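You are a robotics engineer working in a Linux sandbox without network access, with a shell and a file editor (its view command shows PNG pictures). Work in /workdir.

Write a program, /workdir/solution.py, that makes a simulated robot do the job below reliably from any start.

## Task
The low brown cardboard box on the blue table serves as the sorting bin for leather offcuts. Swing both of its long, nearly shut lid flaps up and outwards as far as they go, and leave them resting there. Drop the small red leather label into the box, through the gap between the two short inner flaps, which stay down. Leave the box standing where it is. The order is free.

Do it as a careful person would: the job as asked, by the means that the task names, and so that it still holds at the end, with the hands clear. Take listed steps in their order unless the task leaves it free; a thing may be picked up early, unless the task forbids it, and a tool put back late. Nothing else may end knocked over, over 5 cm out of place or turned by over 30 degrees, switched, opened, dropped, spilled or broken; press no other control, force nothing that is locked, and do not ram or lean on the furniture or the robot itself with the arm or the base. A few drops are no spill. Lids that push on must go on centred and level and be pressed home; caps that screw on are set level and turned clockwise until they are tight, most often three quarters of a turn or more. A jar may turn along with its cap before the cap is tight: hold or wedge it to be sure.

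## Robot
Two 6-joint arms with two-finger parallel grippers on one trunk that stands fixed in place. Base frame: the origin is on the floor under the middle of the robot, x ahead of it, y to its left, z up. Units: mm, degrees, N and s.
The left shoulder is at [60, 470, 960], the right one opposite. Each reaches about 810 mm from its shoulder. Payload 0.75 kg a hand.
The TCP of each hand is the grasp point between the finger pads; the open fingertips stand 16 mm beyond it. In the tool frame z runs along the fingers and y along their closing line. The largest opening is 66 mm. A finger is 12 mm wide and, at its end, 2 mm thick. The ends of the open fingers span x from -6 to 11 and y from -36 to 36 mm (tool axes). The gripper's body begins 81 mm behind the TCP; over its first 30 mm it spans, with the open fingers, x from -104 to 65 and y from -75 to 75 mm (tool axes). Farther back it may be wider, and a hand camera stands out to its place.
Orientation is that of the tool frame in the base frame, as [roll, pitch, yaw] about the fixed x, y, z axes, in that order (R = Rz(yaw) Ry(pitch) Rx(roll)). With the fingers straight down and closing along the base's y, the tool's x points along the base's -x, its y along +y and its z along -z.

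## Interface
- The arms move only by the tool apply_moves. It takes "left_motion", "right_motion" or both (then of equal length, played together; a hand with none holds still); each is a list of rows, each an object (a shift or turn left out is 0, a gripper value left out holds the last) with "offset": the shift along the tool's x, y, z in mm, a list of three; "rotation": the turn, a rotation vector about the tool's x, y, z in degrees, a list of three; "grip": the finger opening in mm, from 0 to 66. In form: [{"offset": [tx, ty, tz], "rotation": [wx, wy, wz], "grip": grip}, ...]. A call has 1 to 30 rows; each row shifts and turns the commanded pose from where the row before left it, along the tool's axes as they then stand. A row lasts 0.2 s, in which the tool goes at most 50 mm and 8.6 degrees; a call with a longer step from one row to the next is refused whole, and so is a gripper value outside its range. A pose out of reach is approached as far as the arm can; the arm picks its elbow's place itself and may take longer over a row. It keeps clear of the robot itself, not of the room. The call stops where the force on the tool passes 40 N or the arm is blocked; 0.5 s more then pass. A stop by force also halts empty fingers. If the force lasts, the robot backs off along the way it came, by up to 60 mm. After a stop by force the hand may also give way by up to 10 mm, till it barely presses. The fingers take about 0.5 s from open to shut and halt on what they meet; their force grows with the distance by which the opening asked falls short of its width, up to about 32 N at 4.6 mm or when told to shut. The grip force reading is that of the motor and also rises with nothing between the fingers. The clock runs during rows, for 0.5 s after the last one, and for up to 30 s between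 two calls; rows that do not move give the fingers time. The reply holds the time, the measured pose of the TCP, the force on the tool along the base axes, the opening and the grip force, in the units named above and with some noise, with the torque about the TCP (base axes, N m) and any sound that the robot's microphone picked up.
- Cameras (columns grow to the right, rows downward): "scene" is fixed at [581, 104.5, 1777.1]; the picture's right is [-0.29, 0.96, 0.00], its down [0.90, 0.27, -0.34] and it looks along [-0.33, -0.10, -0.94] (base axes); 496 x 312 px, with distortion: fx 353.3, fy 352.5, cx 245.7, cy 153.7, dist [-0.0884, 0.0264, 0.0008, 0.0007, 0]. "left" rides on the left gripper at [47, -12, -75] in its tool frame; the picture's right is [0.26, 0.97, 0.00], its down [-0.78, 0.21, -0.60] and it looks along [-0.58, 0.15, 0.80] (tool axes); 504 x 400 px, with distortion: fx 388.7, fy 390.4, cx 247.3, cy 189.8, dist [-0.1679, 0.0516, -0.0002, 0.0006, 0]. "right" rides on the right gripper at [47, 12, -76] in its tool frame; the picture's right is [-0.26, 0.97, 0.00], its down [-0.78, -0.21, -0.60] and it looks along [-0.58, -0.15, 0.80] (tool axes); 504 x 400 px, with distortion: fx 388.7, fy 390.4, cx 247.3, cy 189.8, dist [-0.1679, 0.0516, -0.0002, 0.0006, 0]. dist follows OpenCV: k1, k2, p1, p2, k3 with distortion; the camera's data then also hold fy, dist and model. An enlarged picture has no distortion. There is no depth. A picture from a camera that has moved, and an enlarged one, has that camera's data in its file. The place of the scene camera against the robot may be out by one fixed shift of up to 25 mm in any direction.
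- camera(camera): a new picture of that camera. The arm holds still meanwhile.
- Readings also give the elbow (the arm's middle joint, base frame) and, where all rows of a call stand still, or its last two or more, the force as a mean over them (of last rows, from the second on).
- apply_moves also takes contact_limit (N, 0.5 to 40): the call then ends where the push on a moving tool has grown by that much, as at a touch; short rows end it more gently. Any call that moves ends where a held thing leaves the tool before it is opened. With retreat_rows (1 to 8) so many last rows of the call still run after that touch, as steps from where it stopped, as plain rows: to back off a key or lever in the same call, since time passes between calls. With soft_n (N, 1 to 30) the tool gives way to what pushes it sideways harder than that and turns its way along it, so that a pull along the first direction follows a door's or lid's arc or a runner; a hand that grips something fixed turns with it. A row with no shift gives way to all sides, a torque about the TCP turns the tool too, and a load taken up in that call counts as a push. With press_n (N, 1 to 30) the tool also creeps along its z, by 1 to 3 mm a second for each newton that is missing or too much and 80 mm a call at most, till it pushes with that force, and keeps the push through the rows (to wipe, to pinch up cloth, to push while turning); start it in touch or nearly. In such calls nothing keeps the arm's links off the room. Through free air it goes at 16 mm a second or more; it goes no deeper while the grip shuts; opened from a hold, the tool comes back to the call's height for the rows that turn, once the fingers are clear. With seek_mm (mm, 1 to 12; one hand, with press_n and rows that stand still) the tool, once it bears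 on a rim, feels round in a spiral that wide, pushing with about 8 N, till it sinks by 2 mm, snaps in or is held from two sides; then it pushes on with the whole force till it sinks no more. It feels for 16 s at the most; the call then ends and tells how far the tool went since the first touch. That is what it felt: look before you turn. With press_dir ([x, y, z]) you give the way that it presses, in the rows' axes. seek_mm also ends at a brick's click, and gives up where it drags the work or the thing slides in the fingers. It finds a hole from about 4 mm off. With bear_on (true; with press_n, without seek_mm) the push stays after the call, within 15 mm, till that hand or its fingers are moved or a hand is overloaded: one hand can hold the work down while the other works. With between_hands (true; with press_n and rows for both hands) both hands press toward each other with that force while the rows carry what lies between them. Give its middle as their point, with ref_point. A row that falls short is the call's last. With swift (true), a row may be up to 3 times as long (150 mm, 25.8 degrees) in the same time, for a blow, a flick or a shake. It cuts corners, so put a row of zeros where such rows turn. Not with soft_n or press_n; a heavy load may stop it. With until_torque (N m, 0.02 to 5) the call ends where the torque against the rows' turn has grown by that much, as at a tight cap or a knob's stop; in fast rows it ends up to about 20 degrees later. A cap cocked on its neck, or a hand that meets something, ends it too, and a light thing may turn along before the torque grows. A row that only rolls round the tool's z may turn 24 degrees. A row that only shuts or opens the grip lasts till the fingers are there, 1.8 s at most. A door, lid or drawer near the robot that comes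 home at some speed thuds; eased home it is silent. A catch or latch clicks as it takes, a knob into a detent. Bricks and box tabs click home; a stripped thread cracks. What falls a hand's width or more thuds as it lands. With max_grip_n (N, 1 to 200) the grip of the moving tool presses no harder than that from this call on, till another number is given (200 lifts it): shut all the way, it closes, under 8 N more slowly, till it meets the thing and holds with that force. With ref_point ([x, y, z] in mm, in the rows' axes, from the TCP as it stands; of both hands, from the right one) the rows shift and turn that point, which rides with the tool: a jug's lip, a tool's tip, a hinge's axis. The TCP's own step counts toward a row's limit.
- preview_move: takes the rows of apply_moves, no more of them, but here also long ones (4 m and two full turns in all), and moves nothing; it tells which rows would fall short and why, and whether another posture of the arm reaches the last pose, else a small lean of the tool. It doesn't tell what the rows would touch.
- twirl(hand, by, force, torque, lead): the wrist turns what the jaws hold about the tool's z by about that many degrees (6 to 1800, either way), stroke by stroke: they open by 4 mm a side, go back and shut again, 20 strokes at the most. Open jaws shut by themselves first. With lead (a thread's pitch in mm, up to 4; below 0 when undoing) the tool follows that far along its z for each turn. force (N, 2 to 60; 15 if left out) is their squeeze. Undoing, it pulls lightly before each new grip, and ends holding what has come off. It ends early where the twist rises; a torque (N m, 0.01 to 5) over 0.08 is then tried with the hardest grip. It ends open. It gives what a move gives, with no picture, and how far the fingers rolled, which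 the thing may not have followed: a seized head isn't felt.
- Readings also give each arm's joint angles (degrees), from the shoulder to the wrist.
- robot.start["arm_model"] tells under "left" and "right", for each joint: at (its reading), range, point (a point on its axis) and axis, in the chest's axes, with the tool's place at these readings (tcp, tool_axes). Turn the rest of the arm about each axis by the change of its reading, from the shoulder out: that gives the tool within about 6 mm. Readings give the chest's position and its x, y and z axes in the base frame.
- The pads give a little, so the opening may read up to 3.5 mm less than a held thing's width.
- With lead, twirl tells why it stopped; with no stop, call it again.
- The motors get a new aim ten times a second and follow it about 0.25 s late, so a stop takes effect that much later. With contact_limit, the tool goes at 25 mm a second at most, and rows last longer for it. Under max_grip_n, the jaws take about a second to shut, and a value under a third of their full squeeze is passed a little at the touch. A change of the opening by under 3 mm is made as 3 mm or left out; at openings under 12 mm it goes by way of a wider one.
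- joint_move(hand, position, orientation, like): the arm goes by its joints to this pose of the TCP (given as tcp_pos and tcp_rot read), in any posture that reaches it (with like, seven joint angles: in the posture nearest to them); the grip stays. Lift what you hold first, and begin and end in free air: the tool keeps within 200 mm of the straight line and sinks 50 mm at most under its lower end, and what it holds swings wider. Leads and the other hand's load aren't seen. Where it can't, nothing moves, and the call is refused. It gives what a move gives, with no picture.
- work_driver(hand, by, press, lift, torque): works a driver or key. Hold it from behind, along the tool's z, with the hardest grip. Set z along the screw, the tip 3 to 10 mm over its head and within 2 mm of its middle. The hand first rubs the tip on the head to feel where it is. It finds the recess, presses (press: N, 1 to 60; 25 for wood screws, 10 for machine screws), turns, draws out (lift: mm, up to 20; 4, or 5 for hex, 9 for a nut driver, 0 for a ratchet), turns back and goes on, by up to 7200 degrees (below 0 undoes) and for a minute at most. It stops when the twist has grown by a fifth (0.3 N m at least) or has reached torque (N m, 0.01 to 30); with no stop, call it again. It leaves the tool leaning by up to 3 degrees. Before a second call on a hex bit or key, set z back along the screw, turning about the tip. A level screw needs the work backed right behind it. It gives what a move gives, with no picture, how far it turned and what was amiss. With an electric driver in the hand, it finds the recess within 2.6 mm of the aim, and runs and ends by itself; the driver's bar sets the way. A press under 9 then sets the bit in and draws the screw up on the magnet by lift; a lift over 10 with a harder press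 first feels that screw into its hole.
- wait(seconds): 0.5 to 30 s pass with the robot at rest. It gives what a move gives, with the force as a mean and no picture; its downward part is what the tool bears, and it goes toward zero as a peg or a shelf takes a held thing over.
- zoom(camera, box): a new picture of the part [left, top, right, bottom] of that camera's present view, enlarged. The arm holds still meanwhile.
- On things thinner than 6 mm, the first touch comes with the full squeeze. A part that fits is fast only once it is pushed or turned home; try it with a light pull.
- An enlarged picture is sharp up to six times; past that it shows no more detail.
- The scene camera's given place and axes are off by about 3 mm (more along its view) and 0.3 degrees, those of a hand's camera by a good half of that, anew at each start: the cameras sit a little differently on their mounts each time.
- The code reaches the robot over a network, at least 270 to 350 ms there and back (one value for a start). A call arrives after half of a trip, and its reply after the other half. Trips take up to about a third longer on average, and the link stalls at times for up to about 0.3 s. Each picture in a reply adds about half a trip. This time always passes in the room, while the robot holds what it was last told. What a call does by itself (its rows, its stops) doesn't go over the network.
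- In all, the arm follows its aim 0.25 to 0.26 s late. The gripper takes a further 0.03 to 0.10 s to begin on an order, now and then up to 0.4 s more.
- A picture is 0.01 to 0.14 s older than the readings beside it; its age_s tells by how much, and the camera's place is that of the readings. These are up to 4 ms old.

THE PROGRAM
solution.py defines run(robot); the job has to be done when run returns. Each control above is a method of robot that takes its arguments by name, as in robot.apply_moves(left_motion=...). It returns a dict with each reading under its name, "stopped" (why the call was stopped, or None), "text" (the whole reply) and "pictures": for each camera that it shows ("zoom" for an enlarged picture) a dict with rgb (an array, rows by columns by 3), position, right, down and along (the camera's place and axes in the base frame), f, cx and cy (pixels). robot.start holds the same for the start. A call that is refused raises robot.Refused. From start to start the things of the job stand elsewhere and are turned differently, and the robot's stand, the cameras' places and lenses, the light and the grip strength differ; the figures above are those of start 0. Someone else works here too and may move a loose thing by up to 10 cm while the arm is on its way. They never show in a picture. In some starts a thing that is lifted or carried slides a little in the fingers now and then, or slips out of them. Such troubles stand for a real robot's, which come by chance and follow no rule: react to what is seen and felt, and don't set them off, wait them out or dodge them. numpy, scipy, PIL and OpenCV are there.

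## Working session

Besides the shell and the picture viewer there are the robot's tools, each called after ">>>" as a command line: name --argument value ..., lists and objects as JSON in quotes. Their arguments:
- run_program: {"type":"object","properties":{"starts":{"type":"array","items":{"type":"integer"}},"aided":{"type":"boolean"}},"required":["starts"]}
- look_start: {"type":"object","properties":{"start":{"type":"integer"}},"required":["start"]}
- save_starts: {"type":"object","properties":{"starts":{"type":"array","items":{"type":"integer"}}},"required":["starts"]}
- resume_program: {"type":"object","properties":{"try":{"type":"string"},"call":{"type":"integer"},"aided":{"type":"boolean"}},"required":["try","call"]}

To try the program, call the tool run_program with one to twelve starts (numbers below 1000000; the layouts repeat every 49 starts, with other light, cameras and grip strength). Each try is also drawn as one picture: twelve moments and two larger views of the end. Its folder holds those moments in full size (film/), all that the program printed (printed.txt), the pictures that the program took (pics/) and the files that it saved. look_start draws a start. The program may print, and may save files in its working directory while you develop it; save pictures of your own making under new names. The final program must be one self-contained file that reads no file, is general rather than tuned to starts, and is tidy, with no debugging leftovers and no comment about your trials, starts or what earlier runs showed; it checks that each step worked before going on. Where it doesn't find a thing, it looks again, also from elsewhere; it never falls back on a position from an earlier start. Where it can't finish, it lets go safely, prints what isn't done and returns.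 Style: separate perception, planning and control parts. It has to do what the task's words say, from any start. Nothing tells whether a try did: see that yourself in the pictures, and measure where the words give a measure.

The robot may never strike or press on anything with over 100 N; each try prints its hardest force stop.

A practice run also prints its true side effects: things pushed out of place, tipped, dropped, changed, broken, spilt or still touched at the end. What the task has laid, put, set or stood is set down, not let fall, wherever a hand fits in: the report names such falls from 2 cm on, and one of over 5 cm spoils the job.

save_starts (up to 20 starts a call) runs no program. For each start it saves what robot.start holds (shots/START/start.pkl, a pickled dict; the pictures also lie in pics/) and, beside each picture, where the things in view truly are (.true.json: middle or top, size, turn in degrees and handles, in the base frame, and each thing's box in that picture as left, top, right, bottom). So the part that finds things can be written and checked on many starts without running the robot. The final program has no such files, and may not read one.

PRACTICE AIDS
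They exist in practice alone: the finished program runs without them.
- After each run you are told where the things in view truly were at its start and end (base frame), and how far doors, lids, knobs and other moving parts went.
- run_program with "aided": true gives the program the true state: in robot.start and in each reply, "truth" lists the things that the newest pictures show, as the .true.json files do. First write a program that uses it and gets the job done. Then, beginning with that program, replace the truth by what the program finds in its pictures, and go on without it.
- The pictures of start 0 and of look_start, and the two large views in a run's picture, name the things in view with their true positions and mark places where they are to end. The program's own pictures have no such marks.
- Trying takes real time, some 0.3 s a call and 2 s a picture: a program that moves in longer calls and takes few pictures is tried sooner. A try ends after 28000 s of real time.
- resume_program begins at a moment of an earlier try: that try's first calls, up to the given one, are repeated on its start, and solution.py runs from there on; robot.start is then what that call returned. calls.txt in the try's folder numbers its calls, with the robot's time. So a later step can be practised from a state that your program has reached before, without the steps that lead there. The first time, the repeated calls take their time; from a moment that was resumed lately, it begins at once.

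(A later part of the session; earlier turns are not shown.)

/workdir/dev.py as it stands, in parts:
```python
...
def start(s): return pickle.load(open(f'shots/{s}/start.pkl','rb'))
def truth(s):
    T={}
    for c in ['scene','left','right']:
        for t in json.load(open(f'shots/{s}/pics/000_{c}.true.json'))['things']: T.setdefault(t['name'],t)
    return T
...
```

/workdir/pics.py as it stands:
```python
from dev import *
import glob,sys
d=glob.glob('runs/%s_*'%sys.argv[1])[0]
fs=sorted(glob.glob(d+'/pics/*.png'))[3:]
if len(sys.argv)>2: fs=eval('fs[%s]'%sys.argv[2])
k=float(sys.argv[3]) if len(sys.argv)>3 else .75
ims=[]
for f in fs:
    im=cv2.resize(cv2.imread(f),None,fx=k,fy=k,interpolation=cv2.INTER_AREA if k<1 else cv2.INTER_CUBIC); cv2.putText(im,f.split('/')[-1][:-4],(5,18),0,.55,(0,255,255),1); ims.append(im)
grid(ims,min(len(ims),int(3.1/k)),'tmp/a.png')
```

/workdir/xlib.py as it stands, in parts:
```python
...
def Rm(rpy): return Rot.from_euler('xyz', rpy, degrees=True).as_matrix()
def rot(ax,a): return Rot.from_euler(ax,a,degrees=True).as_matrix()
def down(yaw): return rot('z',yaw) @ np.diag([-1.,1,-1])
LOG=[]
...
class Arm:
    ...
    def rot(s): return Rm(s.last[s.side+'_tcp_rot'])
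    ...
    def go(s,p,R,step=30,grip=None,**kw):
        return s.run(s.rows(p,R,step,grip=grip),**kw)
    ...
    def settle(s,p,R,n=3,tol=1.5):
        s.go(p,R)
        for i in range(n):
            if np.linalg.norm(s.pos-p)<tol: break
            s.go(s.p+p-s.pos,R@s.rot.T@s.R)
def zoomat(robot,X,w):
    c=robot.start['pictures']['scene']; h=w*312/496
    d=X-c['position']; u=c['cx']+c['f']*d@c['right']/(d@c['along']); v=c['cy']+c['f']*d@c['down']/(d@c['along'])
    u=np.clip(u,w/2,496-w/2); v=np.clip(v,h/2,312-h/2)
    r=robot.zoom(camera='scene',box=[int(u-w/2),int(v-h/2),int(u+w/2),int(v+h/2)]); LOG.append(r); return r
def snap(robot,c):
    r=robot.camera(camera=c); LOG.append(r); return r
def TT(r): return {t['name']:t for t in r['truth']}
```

```bash
cd /workdir; cat > reach.py <<'E'
from dev import *
from xlib import *
import itertools
L1=np.hypot(59.5,300); A1=np.degrees(np.arctan2(59.5,300))
def ik(side,p,R):
    s=1 if side=='left' else -1
    W=p-200*R[:,2]-[60,470*s,960]; yaw=np.degrees(np.arctan2(W[1],W[0])); r=np.hypot(W[0],W[1]); d=np.hypot(r,W[2])
    if d>L1+300: return None,d
    g=np.degrees(np.arccos((d*d-L1*L1-300**2)/(2*L1*300))); b=np.degrees(np.arccos((d*d+L1*L1-300**2)/(2*L1*d)))
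    q2=np.degrees(np.arctan2(r,W[2]))-b-A1; q3=g+A1
    M=(rot('z',yaw)@rot('y',q2+q3)).T@R
    q4,q5,q6=Rot.from_matrix(M).as_euler('ZYZ',degrees=True)
    return np.array([-s*yaw,q2,q3,-s*q4,q5,-s*q6]),d
if __name__=='__main__':
  st=start(1)
  print(ik('left',np.array(st['left_tcp_pos']),Rm(st['left_tcp_rot'])),st['left_joint angles'])
  def margin(side,o,yaw,s,xb,l0,l1,ps):
    B=rot('z',yaw); m=99
    for y,z,l in [(-12-np.sin(np.radians(l0))*35,185,l0),(12,129,l0)]+[(122+100*np.sin(np.radians(ph)),97+100*np.cos(np.radians(ph)),np.interp(ph,[-60,60],[l0,l1])) for ph in (-50,-25,0,30,60)]+[(190,200,l1)]:
        R=B@rot('x',s*l)@rot('y',-ps)@down(0); p=o+B@[xb,s*y,z]-R@[0,-s*33,16]
        q,d=ik(side,p,R)
        if q is None: return -99
        m=min(m,126-q[4],q[4]-15,q[2]-25,70-q[1],170-q[2])
    return m
  for n in (0,1,3,4,8,9,20,21,27,45,48,16,15,44):
    b=truth(n)['cardboard box']; o=np.array([*b['centre'][:2],820.]); out=f"{n} {o[:2]} {b['yaw']}"
    for s in (1,-1):
      for side in ('left','right'):
        best=None
        for xb,l0,l1,ps in itertools.product((-30,-60,-90,-120),(10,25,40,55),(-20,0,25,50,65),(0,15,30)):
            m=margin(side,o,b['yaw'],s,xb,l0,l1,ps); c=(min(m,12)+xb/30-ps/15-abs(l0-25)/15-abs(l1-15)/30,round(m),xb,l0,l1,ps)
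            if best is None or c>best: best=c
        out+=f" | {'L' if s>0 else 'R'}flap {side}: {best[1:] if best[1]>-5 else '-'}"
    print(out)
E
python3 reach.py
```

```text
(array([ 5.98261296e+01,  1.30600454e+01,  5.76112068e+01, -8.43637298e-02,
        1.09861366e+02,  5.96969635e+01]), np.float64(556.8712532728681)) [59.8, 13.1, 0.0, 57.7, 0.0, 109.8, 59.7]
0 [456.   3.] -12.0 | Lflap left: (24, -30, 10, 25, 30) | Lflap right: (-2, -120, 40, 65, 15) | Rflap left: (16, -30, 40, 65, 15) | Rflap right: -
1 [470.  17.] 0.0 | Lflap left: (20, -60, 10, 25, 30) | Lflap right: (8, -90, 25, 65, 30) | Rflap left: (18, -120, 25, 65, 0) | Rflap right: (16, -120, 10, 25, 30)
3 [ 520. -135.] 0.0 | Lflap left: - | Lflap right: (14, -30, 25, 65, 0) | Rflap left: - | Rflap right: (26, -30, 25, 25, 30)
4 [ 469. -162.] -7.0 | Lflap left: - | Lflap right: (25, -30, 25, 50, 0) | Rflap left: - | Rflap right: (21, -30, 10, 25, 0)
8 [557. 100.] 0.0 | Lflap left: (21, -30, 10, 25, 30) | Lflap right: - | Rflap left: (16, -60, 25, 65, 15) | Rflap right: -
9 [520. -19.] 0.0 | Lflap left: - | Lflap right: (12, -90, 40, 65, 15) | Rflap left: (1, -120, 40, 65, 30) | Rflap right: (15, -90, 10, 25, 30)
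20 [ 520. -168.] 0.0 | Lflap left: - | Lflap right: (25, -30, 25, 65, 0) | Rflap left: - | Rflap right: (37, -30, 25, 25, 30)
21 [461.  88.] -5.0 | Lflap left: (30, -30, 25, 25, 30) | Lflap right: - | Rflap left: (23, -30, 25, 65, 0) | Rflap right: -
27 [551.  69.] 10.0 | Lflap left: (11, -90, 10, 25, 30) | Lflap right: - | Rflap left: (10, -90, 40, 65, 15) | Rflap right: -
45 [570.   4.] 0.0 | Lflap left: - | Lflap right: - | Rflap left: (-1, -120, 40, 65, 30) | Rflap right: -
48 [570.  16.] 0.0 | Lflap left: (5, -120, 10, 25, 30) | Lflap right: - | Rflap left: (5, -120, 25, 65, 30) | Rflap right: -
16 [465.  49.] 11.0 | Lflap left: (14, -30, 10, 25, 30) | Lflap right: (11, -120, 25, 65, 15) | Rflap left: (15, -90, 25, 65, 0) | Rflap right: (13, -90, 10, 25, 30)
15 [ 470. -143.] 0.0 | Lflap left: - | Lflap right: (21, -30, 25, 50, 0) | Rflap left: - | Rflap right: (19, -30, 25, 25, 15)
44 [531. -19.] -7.0 | Lflap left: (16, -120, 10, 25, 30) | Lflap right: (3, -120, 40, 65, 30) | Rflap left: (10, -120, 40, 65, 15) | Rflap right: (-2, -120, 10, 25, 30)
```

```bash
cd /workdir; cat > x2.py <<'E'
def flap(robot,a,s,xb,l0,l1,ps):
    T=TT(robot.start); b=T['cardboard box']; B=rot('z',b['yaw']); o=np.array([*b['centre'][:2],820.])
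    name='cardboard box %s flap'%('back' if s>0 else 'front')
    def pose(y,z,lean):
        R=B@rot('x',s*lean)@rot('y',-ps)@down(0)
        return o+B@[xb,s*y,z]-R@[0,-s*33,16],R
    def show(r):
        T=TT(r); print('    flap',T[name]['now'],'box',T['cardboard box']['centre'],T['cardboard box']['yaw'],T['cardboard box']['tilt'])
    a.go(o+B@[-190,-20,300],B@rot('y',-5)@down(0)); snap(robot,a.side)
    t=np.tan(np.radians(l0+12))
    a.go(*pose(-50*t,207,l0)); snap(robot,a.side)
    a.settle(*pose(-15*t,172,l0),n=2); snap(robot,a.side)
    show(a.go(*pose(25*t,132,l0),step=10)); snap(robot,a.side)
    for ph in [-64,-54,-42,-25,-10,5,20,35,45,50,54,58,62,66,70]:
        r=np.interp(ph,[-74,-50],[110,100]); lean=np.interp(ph,[-60,60],[l0,l1])
        show(a.go(*pose(122+r*np.sin(np.radians(ph)),97+r*np.cos(np.radians(ph)),lean),step=8))
        if ph in (-25,5,58): snap(robot,a.side)
    show(a.go(a.p+[0,-s*10,25],a.R))
    show(a.go(a.p+[0,-s*30,60],a.R))
    show(robot.wait(seconds=5))
    a.go(o+B@[-190,-20,300],B@rot('y',-5)@down(0)); snap(robot,a.side)
    a.go([300,-420,1140],down(0))
    snap(robot,'scene'); zoomat(robot,o+[0,0,100],260)
def run(robot):
    a=Arm(robot,'right'); l=Arm(robot,'left')
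    flap(robot,a,1,-50,30,60,15)
    flap(robot,a,-1,-50,20,10,20)
    pickle.dump(LOG,open('log.pkl','wb'))
E
cat xlib.py x2.py > solution.py
```

```text
(no output)
```

>>> run_program --starts '[4]' --aided true

```text
start 4: the program ran to its end; ended at 101 s after 70 calls; force stops 0; side effects: none; picture: runs/008_start4/film.png
truly, at the start (base frame, mm): cardboard box front flap middle [461.0, -231.0, 947.0], turned to -60.3 degrees (shut -90.0, open 60.0); cardboard box back flap middle [477.0, -93.0, 947.0], turned to -60.3 degrees (shut -90.0, open 60.0); red leather label middle [443.0, -334.0, 821.0], turned -171.0 degrees; cardboard box middle [469.0, -162.0, 866.0], turned -7.0 degrees; cardboard box left flap middle [379.0, -151.0, 912.0], turned to -90.0 degrees (shut -90.0, open 60.0); cardboard box right flap middle [559.0, -173.0, 912.0], turned to -90.0 degrees (shut -90.0, open 60.0); eraser middle [640.0, 355.0, 826.0], turned -55.0 degrees; red pattern weight middle [626.0, 696.0, 847.0], turned -90.0 degrees
truly, at the end (base frame, mm): cardboard box front flap middle [444.0, -342.0, 947.0], turned to 60.0 degrees (shut -90.0, open 60.0); cardboard box back flap middle [487.0, 4.0, 947.0], turned to 60.0 degrees (shut -90.0, open 60.0); cardboard box middle [466.0, -169.0, 866.0], turned -7.0 degrees; cardboard box left flap middle [375.0, -157.0, 913.0], turned to -90.0 degrees (shut -90.0, open 60.0); eraser middle [640.0, 355.0, 826.0], turned -55.0 degrees; cardboard box right flap middle [556.0, -180.0, 913.0], turned to -90.0 degrees (shut -90.0, open 60.0); red pattern weight middle [626.0, 696.0, 847.0], turned -90.0 degrees
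truly, parts that move: cardboard box front flap turns from -90 (shut) to 60 (open) degrees: -60.3 at the start, -60.8 to 60 on the way, 60 at the end; cardboard box back flap turns from -90 (shut) to 60 (open) degrees: -60.3 at the start, -60.3 to 60 on the way, 60 at the end; cardboard box left flap turns from -90 (shut) to 60 (open) degrees: -90 at the start, -90 to -90 on the way, -90 at the end; cardboard box right flap turns from -90 (shut) to 60 (open) degrees: -90 at the start, -90 to -90 on the way, -90 at the end; shavings box slides from 0 (shut) to 40 (open) mm: 0 at the start, 0 to 0 on the way, 0 at the end; sharpener crank turns from 0 (shut) to 360 (open) degrees: 0 at the start, 0 to 0 on the way, 0 at the end
0.33] F [11.8, 9.3, 3.9] gap 65.9 None
    flap 35.3 box [468.0, -161.0, 866.0] -7.0 0
t 77.4 cmd [ 387. -376. 1009.] err [ 1.6  2.3 -4.8] [-0.3  0.7 -0.1] dq [-3. -1.  4.  1. -3. -2.] qerr [ 0.21  1.15 -0.35  0.04  0.07  0.27] F [11.5, 7.8, 3.8] gap 65.9 None
    flap 46.5 box [468.0, -161.0, 866.0] -7.0 0
t 78.7 cmd [ 386. -382. 1002.] err [ 1.4  2.  -5. ] [-0.1  1.  -0.2] dq [-1. -0.  2.  1. -2. -1.] qerr [ 0.03  1.23 -0.47  0.39  0.24  0.02] F [12.6, 9.0, 3.7] gap 65.9 None
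    flap 52.0 box [468.0, -161.0, 866.0] -7.0 0
t 79.8 cmd [ 386. -386.  997.] err [ 1.9  2.2 -5.1] [ 0.1  0.7 -0.1] dq [-1. -0.  2.  0. -2. -0.] qerr [-0.02  1.13 -0.32  0.41 -0.19  0.  ] F [12.0, 8.4, 3.5] gap 65.9 None
    flap 56.3 box [468.0, -161.0, 866.0] -7.0 0
t 80.9 cmd [ 385. -390.  991.] err [ 2.   2.1 -3.4] [-0.1  0.7 -0.1] dq [-1. -0.  1.  0. -1. -0.] qerr [ 0.07  1.07 -0.55  0.25  0.14  0.06] F [11.9, 8.2, 4.3] gap 65.9 None
    flap 60.0 box [468.0, -161.0, 866.0] -7.0 0
t 82.6 cmd [ 385. -394.  984.] err [ 1.8  2.  -1.2] [ 0.1  0.4 -0.2] dq [-1. -0.  1.  0. -1. -0.] qerr [ 0.06  0.72 -0.59  0.31  0.2   0.07] F [10.3, 6.5, 5.5] gap 65.9 None
    flap 60.0 box [468.0, -163.0, 870.0] -7.0 2
t 83.7 cmd [ 384. -397.  978.] err [ 1.7  1.8 -0.3] [ 0.3  0.3 -0.3] dq [-1. -0.  1.  0. -1. -0.] qerr [-0.03  0.54 -0.59  0.44  0.2   0.07] F [11.0, 5.8, 6.1] gap 65.9 None
    flap 60.0 box [467.0, -165.0, 876.0] -7.0 5
t 84.9 cmd [ 384. -399.  972.] err [2.1 2.5 1.8] [ 0.5 -0.  -0.2] dq [-0.  0.  1. -0. -1.  0.] qerr [ 0.04  0.3  -0.73  0.49  0.21  0.03] F [7.3, 4.4, 7.6] gap 65.9 None
    flap 60.0 box [467.0, -167.0, 880.0] -7.0 7
t 86.0 cmd [ 384. -389.  997.] err [-0.6 -1.  -9.8] [-0.2  1.2 -0.3] dq [ 2.  0. -3.  0.  5. -0.] qerr [-0.31  1.09  0.64  0.27 -0.56  0.12] F [-0.9, -2.3, -8.8] gap 65.9 None
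    flap 60.0 box [466.0, -169.0, 866.0] -7.0 0
t 87.5 cmd [ 384. -359. 1057.] err [ 0.1 -2.1 -8.3] [-0.2  0.9 -0. ] dq [  5.  -0. -12.   1.  13.   0.] qerr [-0.53  0.49  0.95  0.3  -0.71 -0.33] F [-3.9, -3.9, -8.2] gap 65.9 None
    flap 60.0 box [466.0, -169.0, 866.0] -7.0 0
    flap 60.0 box [466.0, -169.0, 866.0] -7.0 0
t 95.9 cmd [ 278. -159. 1120.] err [ 1.1 -3.  -0.8] [-0.1 -0.4 -0. ] dq [ 28.  14. -32.  15.  25.  25.] qerr [-0.18 -0.49  0.81 -0.4  -0.42 -0.22] F [-7.9, -13.9, -11.6] gap 65.9 None
t 99.1 cmd [ 300. -420. 1140.] err [ 3.8  1.8 -3.5] [0.  0.  0.3] dq [-45. -22.  20.   5.   5. -52.] qerr [ 0.23  0.58  0.2  -0.   -0.78 -0.07] F [10.9, 4.3, 8.4] gap 65.9 None
```

```bash
cd /workdir; python3 - <<'E'
import re
L=open('runs/008_start4/printed.txt').read().replace('\n    flap',' flap').split('\n')
for l in L[:43]: print(re.sub(r'gap \S+ None','',re.sub(r' +',' ',l))[:230])
E
python3 pics.py 008 :20
```

```text
t 1.7 cmd [ 278. -159. 1120.] err [-2.2 -4.4 0.3] [-0.6 0.3 0.2] dq [20. 9. -7. -5. -4. 26.] qerr [-0.05 -0.56 0.63 -0.08 0.52 -0.35] F [-8.5, -13.8, -10.6] 
t 4.2 cmd [ 412. -179. 1057.] err [-0.2 1.7 -3.8] [-0.7 0.6 0.4] dq [-22. -3. 23. 18. -48. -23.] qerr [ 0.22 0.76 -0.52 -0.22 0.72 -0.03] F [10.6, 7.6, 5.4] 
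t 6.0 cmd [ 416. -148. 1022.] err [ 0.5 -1.7 6.4] [ 0.4 -0.4 0.3] dq [ 3. 4. 1. -1. -6. 2.] qerr [-0.38 -0.6 -0.28 0.51 0.45 -0.77] F [1.1, -0.6, 6.2] 
t 7.2 cmd [ 416. -146. 1015.] err [ 0.6 -0.9 5.9] [ 0.6 -0.5 -0.1] dq [ 0. 1. 0. -1. -1. 1.] qerr [-0.2 -0.59 -0.14 0.25 0.06 -0.19] F [-0.9, -1.0, 3.8] 
t 9.7 cmd [ 421. -112. 982.] err [-2.1 -3.1 -0.3] [-0.5 0.5 0.1] dq [ 3. 6. -1. -1. -5. 3.] qerr [-0.12 -0.33 0.24 -0.11 0.84 -0.02] F [-11.0, -10.1, -2.3]  flap -60.3 box [469.0, -162.0, 866.0] -7.0 0
t 11.7 cmd [ 421. -108. 993.] err [-0.6 -3.2 -1.2] [-0.4 0.2 0. ] dq [ 0. 0. -2. -1. 2. 1.] qerr [-0.2 -0.23 0.38 -0.13 0.28 -0.17] F [-12.3, -11.5, -5.0]  flap -58.8 box [469.0, -162.0, 866.0] -7.0 0
t 13.2 cmd [ 423. -96. 1007.] err [-0.3 -4. -1.1] [-0.4 0. -0.1] dq [ 1. 0. -3. 0. 1. 1.] qerr [-0.25 -0.37 0.59 -0.21 0.08 -0.09] F [-12.4, -11.9, -5.4]  flap -50.2 box [469.0, -162.0, 866.0] -7.0 0
t 14.7 cmd [ 424. -82. 1023.] err [-1.1 -4.3 -2.2] [-0.7 0.2 -0. ] dq [ 0. 0. -2. 2. 0. 0.] qerr [-0.18 -0.35 0.65 -0.37 0.33 -0.01] F [-10.3, -12.1, -3.4]  flap -40.4 box [469.0, -162.0, 866.0] -7.0 0
t 16.5 cmd [ 427. -60. 1040.] err [-0.9 -4. -1.3] [-0.7 0.2 -0.1] dq [ 1. 1. -4. 3. -1. 0.] qerr [-0.15 -0.36 0.46 -0.48 0.51 0.24] F [-11.5, -12.4, -4.6]  flap -23.6 box [469.0, -162.0, 866.0] -7.0 0
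t 19.0 cmd [ 430. -38. 1049.] err [-1.2 -3.8 -1.9] [-0.8 0. 0. ] dq [ 1. 2. -3. 2. -2. 0.] qerr [-0.07 -0.4 0.61 -0.68 0.38 0.18] F [-10.9, -11.8, -3.4]  flap -9.2 box [469.0, -162.0, 866.0] -7.0 0
t 20.6 cmd [ 433. -14. 1051.] err [-1.5 -3.1 -1.7] [-0.6 -0. -0.1] dq [ 1. 2. -2. 3. -4. -0.] qerr [ 0.03 -0.47 0.8 -0.7 -0.01 0.41] F [-11.9, -14.2, -3.9]  flap 5.2 box [469.0, -162.0, 866.0] -7.0 0
t 22.6 cmd [ 435. 9. 1046.] err [-0.7 -3.9 -2.4] [-0.8 0.3 0.2] dq [ 1. 3. -2. 4. -4. -2.] qerr [-0.24 -0.3 0.47 -0.26 0.73 -0.09] F [-9.2, -11.0, -1.1]  flap 18.9 box [469.0, -162.0, 866.0] -7.0 0
t 24.2 cmd [ 438. 30. 1035.] err [-0.4 -3.9 -2. ] [-0.9 0.4 -0.2] dq [ 1. 3. -1. 5. -5. -3.] qerr [-0.16 -0.31 0.34 -1.23 0.78 1.08] F [-12.7, -14.6, -2.4]  flap 33.0 box [469.0, -162.0, 866.0] -7.0 0
t 25.7 cmd [ 439. 41. 1024.] err [ 0.6 -1.9 1.6] [-0.3 -0. 0. ] dq [ 0. 2. -0. 7. -4. -6.] qerr [-0.16 -0.25 -0.05 -0.68 0.47 0.46] F [-5.2, -7.2, 3.5]  flap 42.2 box [469.0, -162.0, 866.0] -7.0 0
t 27.0 cmd [ 440. 46. 1017.] err [ 0.9 -0.6 5.7] [ 0.1 -0.4 -0. ] dq [ 0. 1. 0. 4. -2. -4.] qerr [-0.07 -0.36 -0.41 -1.02 0.34 0.87] F [1.9, 0.9, 5.6]  flap 45.9 box [469.0, -162.0, 866.0] -7.0 0
t 28.4 cmd [ 440. 50. 1012.] err [ 0.9 -0.5 5.2] [ 0.1 -0.1 0.1] dq [ 0. 1. 0. 4. -1. -4.] qerr [-0.16 -0.27 -0.52 -0.85 0.64 0.85] F [0.7, 0.1, 5.3]  flap 49.9 box [469.0, -162.0, 866.0] -7.0 0
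t 29.5 cmd [ 441. 53. 1006.] err [ 1.4 -0.3 6.3] [ 0. -0.3 0. ] dq [ 0. 1. 0. 5. -1. -4.] qerr [-0.12 -0.29 -0.69 -1.76 0.56 1.63] F [3.6, 1.2, 6.0]  flap 53.3 box [469.0, -162.0, 866.0] -7.0 0
t 31.2 cmd [ 441. 56. 1000.] err [ 1.4 -0.4 5.6] [ 0. -0.4 0.1] dq [ 0. 1. 0. 3. -1. -3.] qerr [-0.13 -0.28 -0.55 -1.53 0.44 1.25] F [2.9, 1.0, 6.0]  flap 57.6 box [469.0, -162.0, 866.0] -7.0 0
t 32.4 cmd [442. 59. 994.] err [ 1.3 -1.5 6.7] [ 0.1 -0.4 -0.1] dq [ 0. 1. 0. 2. -1. -1.] qerr [-0.14 -0.58 -0.21 -1.47 0.21 1.28] F [-3.1, -4.9, 4.9]  flap 60.0 box [469.0, -161.0, 867.0] -7.0 0
t 33.5 cmd [442. 62. 988.] err [ 0.7 -1.8 8. ] [ 0.2 -0.4 -0.1] dq [ 0. 1. 0. 2. -1. -2.] qerr [-0.14 -0.78 -0.06 -1.3 0.25 1.21] F [-5.3, -6.3, 6.5]  flap 60.0 box [469.0, -159.0, 872.0] -7.0 3
t 34.6 cmd [ 442. 52. 1013.] err [ 0.8 2.7 -18.2] [-1.2 0.7 -0. ] dq [-0. -1. 0. -5. 2. 5.] qerr [ 0.19 1.83 -0.24 -0.13 -0.36 -0.05] F [10.5, 11.9, -3.6]  flap 60.0 box [469.0, -160.0, 870.0] -7.0 2
t 36.2 cmd [ 442. 22. 1073.] err [ 0.9 3.9 -24.1] [-1.7 1.2 0.2] dq [-2. -7. 0. -9. 7. 9.] qerr [ 0.24 2.15 0.13 -0.18 -0.21 -0.13] F [3.4, 3.5, -7.1]  flap 60.0 box [468.0, -160.0, 866.0] -7.0 0 flap 60.0 box [468.0, -160.0, 866.
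t 44.9 cmd [ 278. -159. 1120.] err [ 2.5 2.8 -12. ] [-1. 0.5 0.2] dq [ 10. -17. -5. -45. 74. 29.] qerr [-0.03 1.1 0.92 -0.1 -0.87 -0.19] F [0.9, 2.0, -5.9] 
t 48.3 cmd [ 300. -420. 1140.] err [ 4.2 1.1 -2.4] [0.1 0.3 0.2] dq [-46. -24. 20. 5. 5. -52.] qerr [-0.08 0.85 -0.25 0.16 -0.32 -0.23] F [11.5, 3.2, 7.4] 
t 52.3 cmd [ 278. -159. 1120.] err [-0.9 -3.3 -0.1] [ 0.2 -0. 0.1] dq [ 45. 22. -19. -5. -5. 52.] qerr [-0.21 -0.81 1.04 0.11 -0.43 -0.27] F [-7.6, -13.3, -12.2] 
t 55.0 cmd [ 415. -150. 1052.] err [-3. -0.7 0.1] [0.3 0.4 0.3] dq [ -4. 24. -18. -23. 2. -11.] qerr [ 0.06 -0.66 0.91 0.52 -0.25 -0.07] F [-14.3, -18.2, -8.0] 
t 56.9 cmd [ 412. -172. 1017.] err [ 1.5 2.6 -11.9] [-1.2 0.9 0.3] dq [-1. -2. 13. 0. -9. 3.] qerr [ 0.07 1.74 -0.38 -0.02 0.01 -0.29] F [13.6, 19.2, 3.3] 
t 58.1 cmd [ 410. -174. 1029.] err [ 1.6 3. -12.6] [-1.1 0.9 0.3] dq [-0. -2. 0. 0. -0. 0.] qerr [ 0.08 1.71 -0.18 -0.01 -0.23 -0.18] F [11.6, 16.2, 2.5] 
t 60.8 cmd [ 409. -196. 977.] err [ 0.4 2.7 -10. ] [-0.8 1. -0.1] dq [-2. -2. 12. 0. -9. 3.] qerr [ 0.06 1.68 -0.66 0.32 0.25 -0.08] F [11.5, 15.9, 1.8]  flap -60.8 box [468.0, -160.0, 866.0] -7.0 0
t 63.0 cmd [ 408. -208. 989.] err [ 1.7 4.3 -11.8] [-0.4 0.8 -0.1] dq [-1. -2. 1. -0. 0. -1.] qerr [ 0.04 1.87 -0.6 0.38 -0.32 0.27] F [12.5, 14.3, 0.0]  flap -60.8 box [468.0, -160.0, 866.0] -7.0 0
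t 64.5 cmd [ 406. -221. 1002.] err [ 1. 5.2 -10.1] [-0.8 0.8 0. ] dq [-1. -3. 1. 0. 1. -2.] qerr [ 0.33 1.93 -0.83 0.1 0.18 0.26] F [11.6, 15.6, 0.5]  flap -54.7 box [468.0, -160.0, 866.0] -7.0 0
t 66.0 cmd [ 404. -236. 1016.] err [ 0.8 3.3 -9.6] [-0.9 0.9 0.1] dq [-2. -4. 2. 0. -0. -2.] qerr [ 0.2 1.59 -0.36 0.1 0.05 0.03] F [12.0, 14.8, 3.8]  flap -43.4 box [468.0, -161.0, 866.0] -7.0 0
t 67.7 cmd [ 401. -261. 1032.] err [ 1.5 3.6 -9.1] [-1. 0.9 0.2] dq [-2. -5. 3. 1. -1. -3.] qerr [ 0.28 1.66 -0.4 -0.1 0.11 -0. ] F [11.6, 13.3, 3.3]  flap -28.9 box [468.0, -161.0, 866.0] -7.0 0
t 70.1 cmd [ 398. -287. 1039.] err [ 1.6 2.8 -7.4] [-0.9 0.7 0.3] dq [-3. -5. 4. 1. -2. -2.] qerr [ 0.27 1.37 -0.23 -0.22 0.02 -0.01] F [11.1, 13.0, 4.8]  flap -14.7 box [468.0, -161.0, 866.0] -7.0 0
t 71.8 cmd [ 395. -313. 1039.] err [ 1.8 4.1 -6.4] [-0.6 0.7 0.3] dq [-3. -4. 5. 1. -3. -2.] qerr [ 0.33 1.39 -0.44 0.01 0.03 0.07] F [12.9, 11.5, 5.0]  flap 1.4 box [468.0, -161.0, 866.0] -7.0 0
t 74.1 cmd [ 391. -339. 1033.] err [ 1.6 3.6 -5.6] [-0.4 0.9 -0. ] dq [-4. -4. 5. 1. -4. -2.] qerr [ 0.28 1.34 -0.5 0.15 0.2 0.24] F [12.2, 9.3, 4.0]  flap 18.3 box [468.0, -161.0, 866.0] -7.0 0
t 75.9 cmd [ 389. -362. 1021.] err [ 1.8 3. -5.6] [-0.3 0.8 -0.1] dq [-4. -3. 5. 1. -5. -2.] qerr [ 0.25 1.26 -0.35 0.07 0.01 0.33] F [11.8, 9.3, 3.9]  flap 35.3 box [468.0, -161.0, 866.0] -7.0 0
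t 77.4 cmd [ 387. -376. 1009.] err [ 1.6 2.3 -4.8] [-0.3 0.7 -0.1] dq [-3. -1. 4. 1. -3. -2.] qerr [ 0.21 1.15 -0.35 0.04 0.07 0.27] F [11.5, 7.8, 3.8]  flap 46.5 box [468.0, -161.0, 866.0] -7.0 0
t 78.7 cmd [ 386. -382. 1002.] err [ 1.4 2. -5. ] [-0.1 1. -0.2] dq [-1. -0. 2. 1. -2. -1.] qerr [ 0.03 1.23 -0.47 0.39 0.24 0.02] F [12.6, 9.0, 3.7]  flap 52.0 box [468.0, -161.0, 866.0] -7.0 0
t 79.8 cmd [ 386. -386. 997.] err [ 1.9 2.2 -5.1] [ 0.1 0.7 -0.1] dq [-1. -0. 2. 0. -2. -0.] qerr [-0.02 1.13 -0.32 0.41 -0.19 0. ] F [12.0, 8.4, 3.5]  flap 56.3 box [468.0, -161.0, 866.0] -7.0 0
t 80.9 cmd [ 385. -390. 991.] err [ 2. 2.1 -3.4] [-0.1 0.7 -0.1] dq [-1. -0. 1. 0. -1. -0.] qerr [ 0.07 1.07 -0.55 0.25 0.14 0.06] F [11.9, 8.2, 4.3]  flap 60.0 box [468.0, -161.0, 866.0] -7.0 0
t 82.6 cmd [ 385. -394. 984.] err [ 1.8 2. -1.2] [ 0.1 0.4 -0.2] dq [-1. -0. 1. 0. -1. -0.] qerr [ 0.06 0.72 -0.59 0.31 0.2 0.07] F [10.3, 6.5, 5.5]  flap 60.0 box [468.0, -163.0, 870.0] -7.0 2
t 83.7 cmd [ 384. -397. 978.] err [ 1.7 1.8 -0.3] [ 0.3 0.3 -0.3] dq [-1. -0. 1. 0. -1. -0.] qerr [-0.03 0.54 -0.59 0.44 0.2 0.07] F [11.0, 5.8, 6.1]  flap 60.0 box [467.0, -165.0, 876.0] -7.0 5
```

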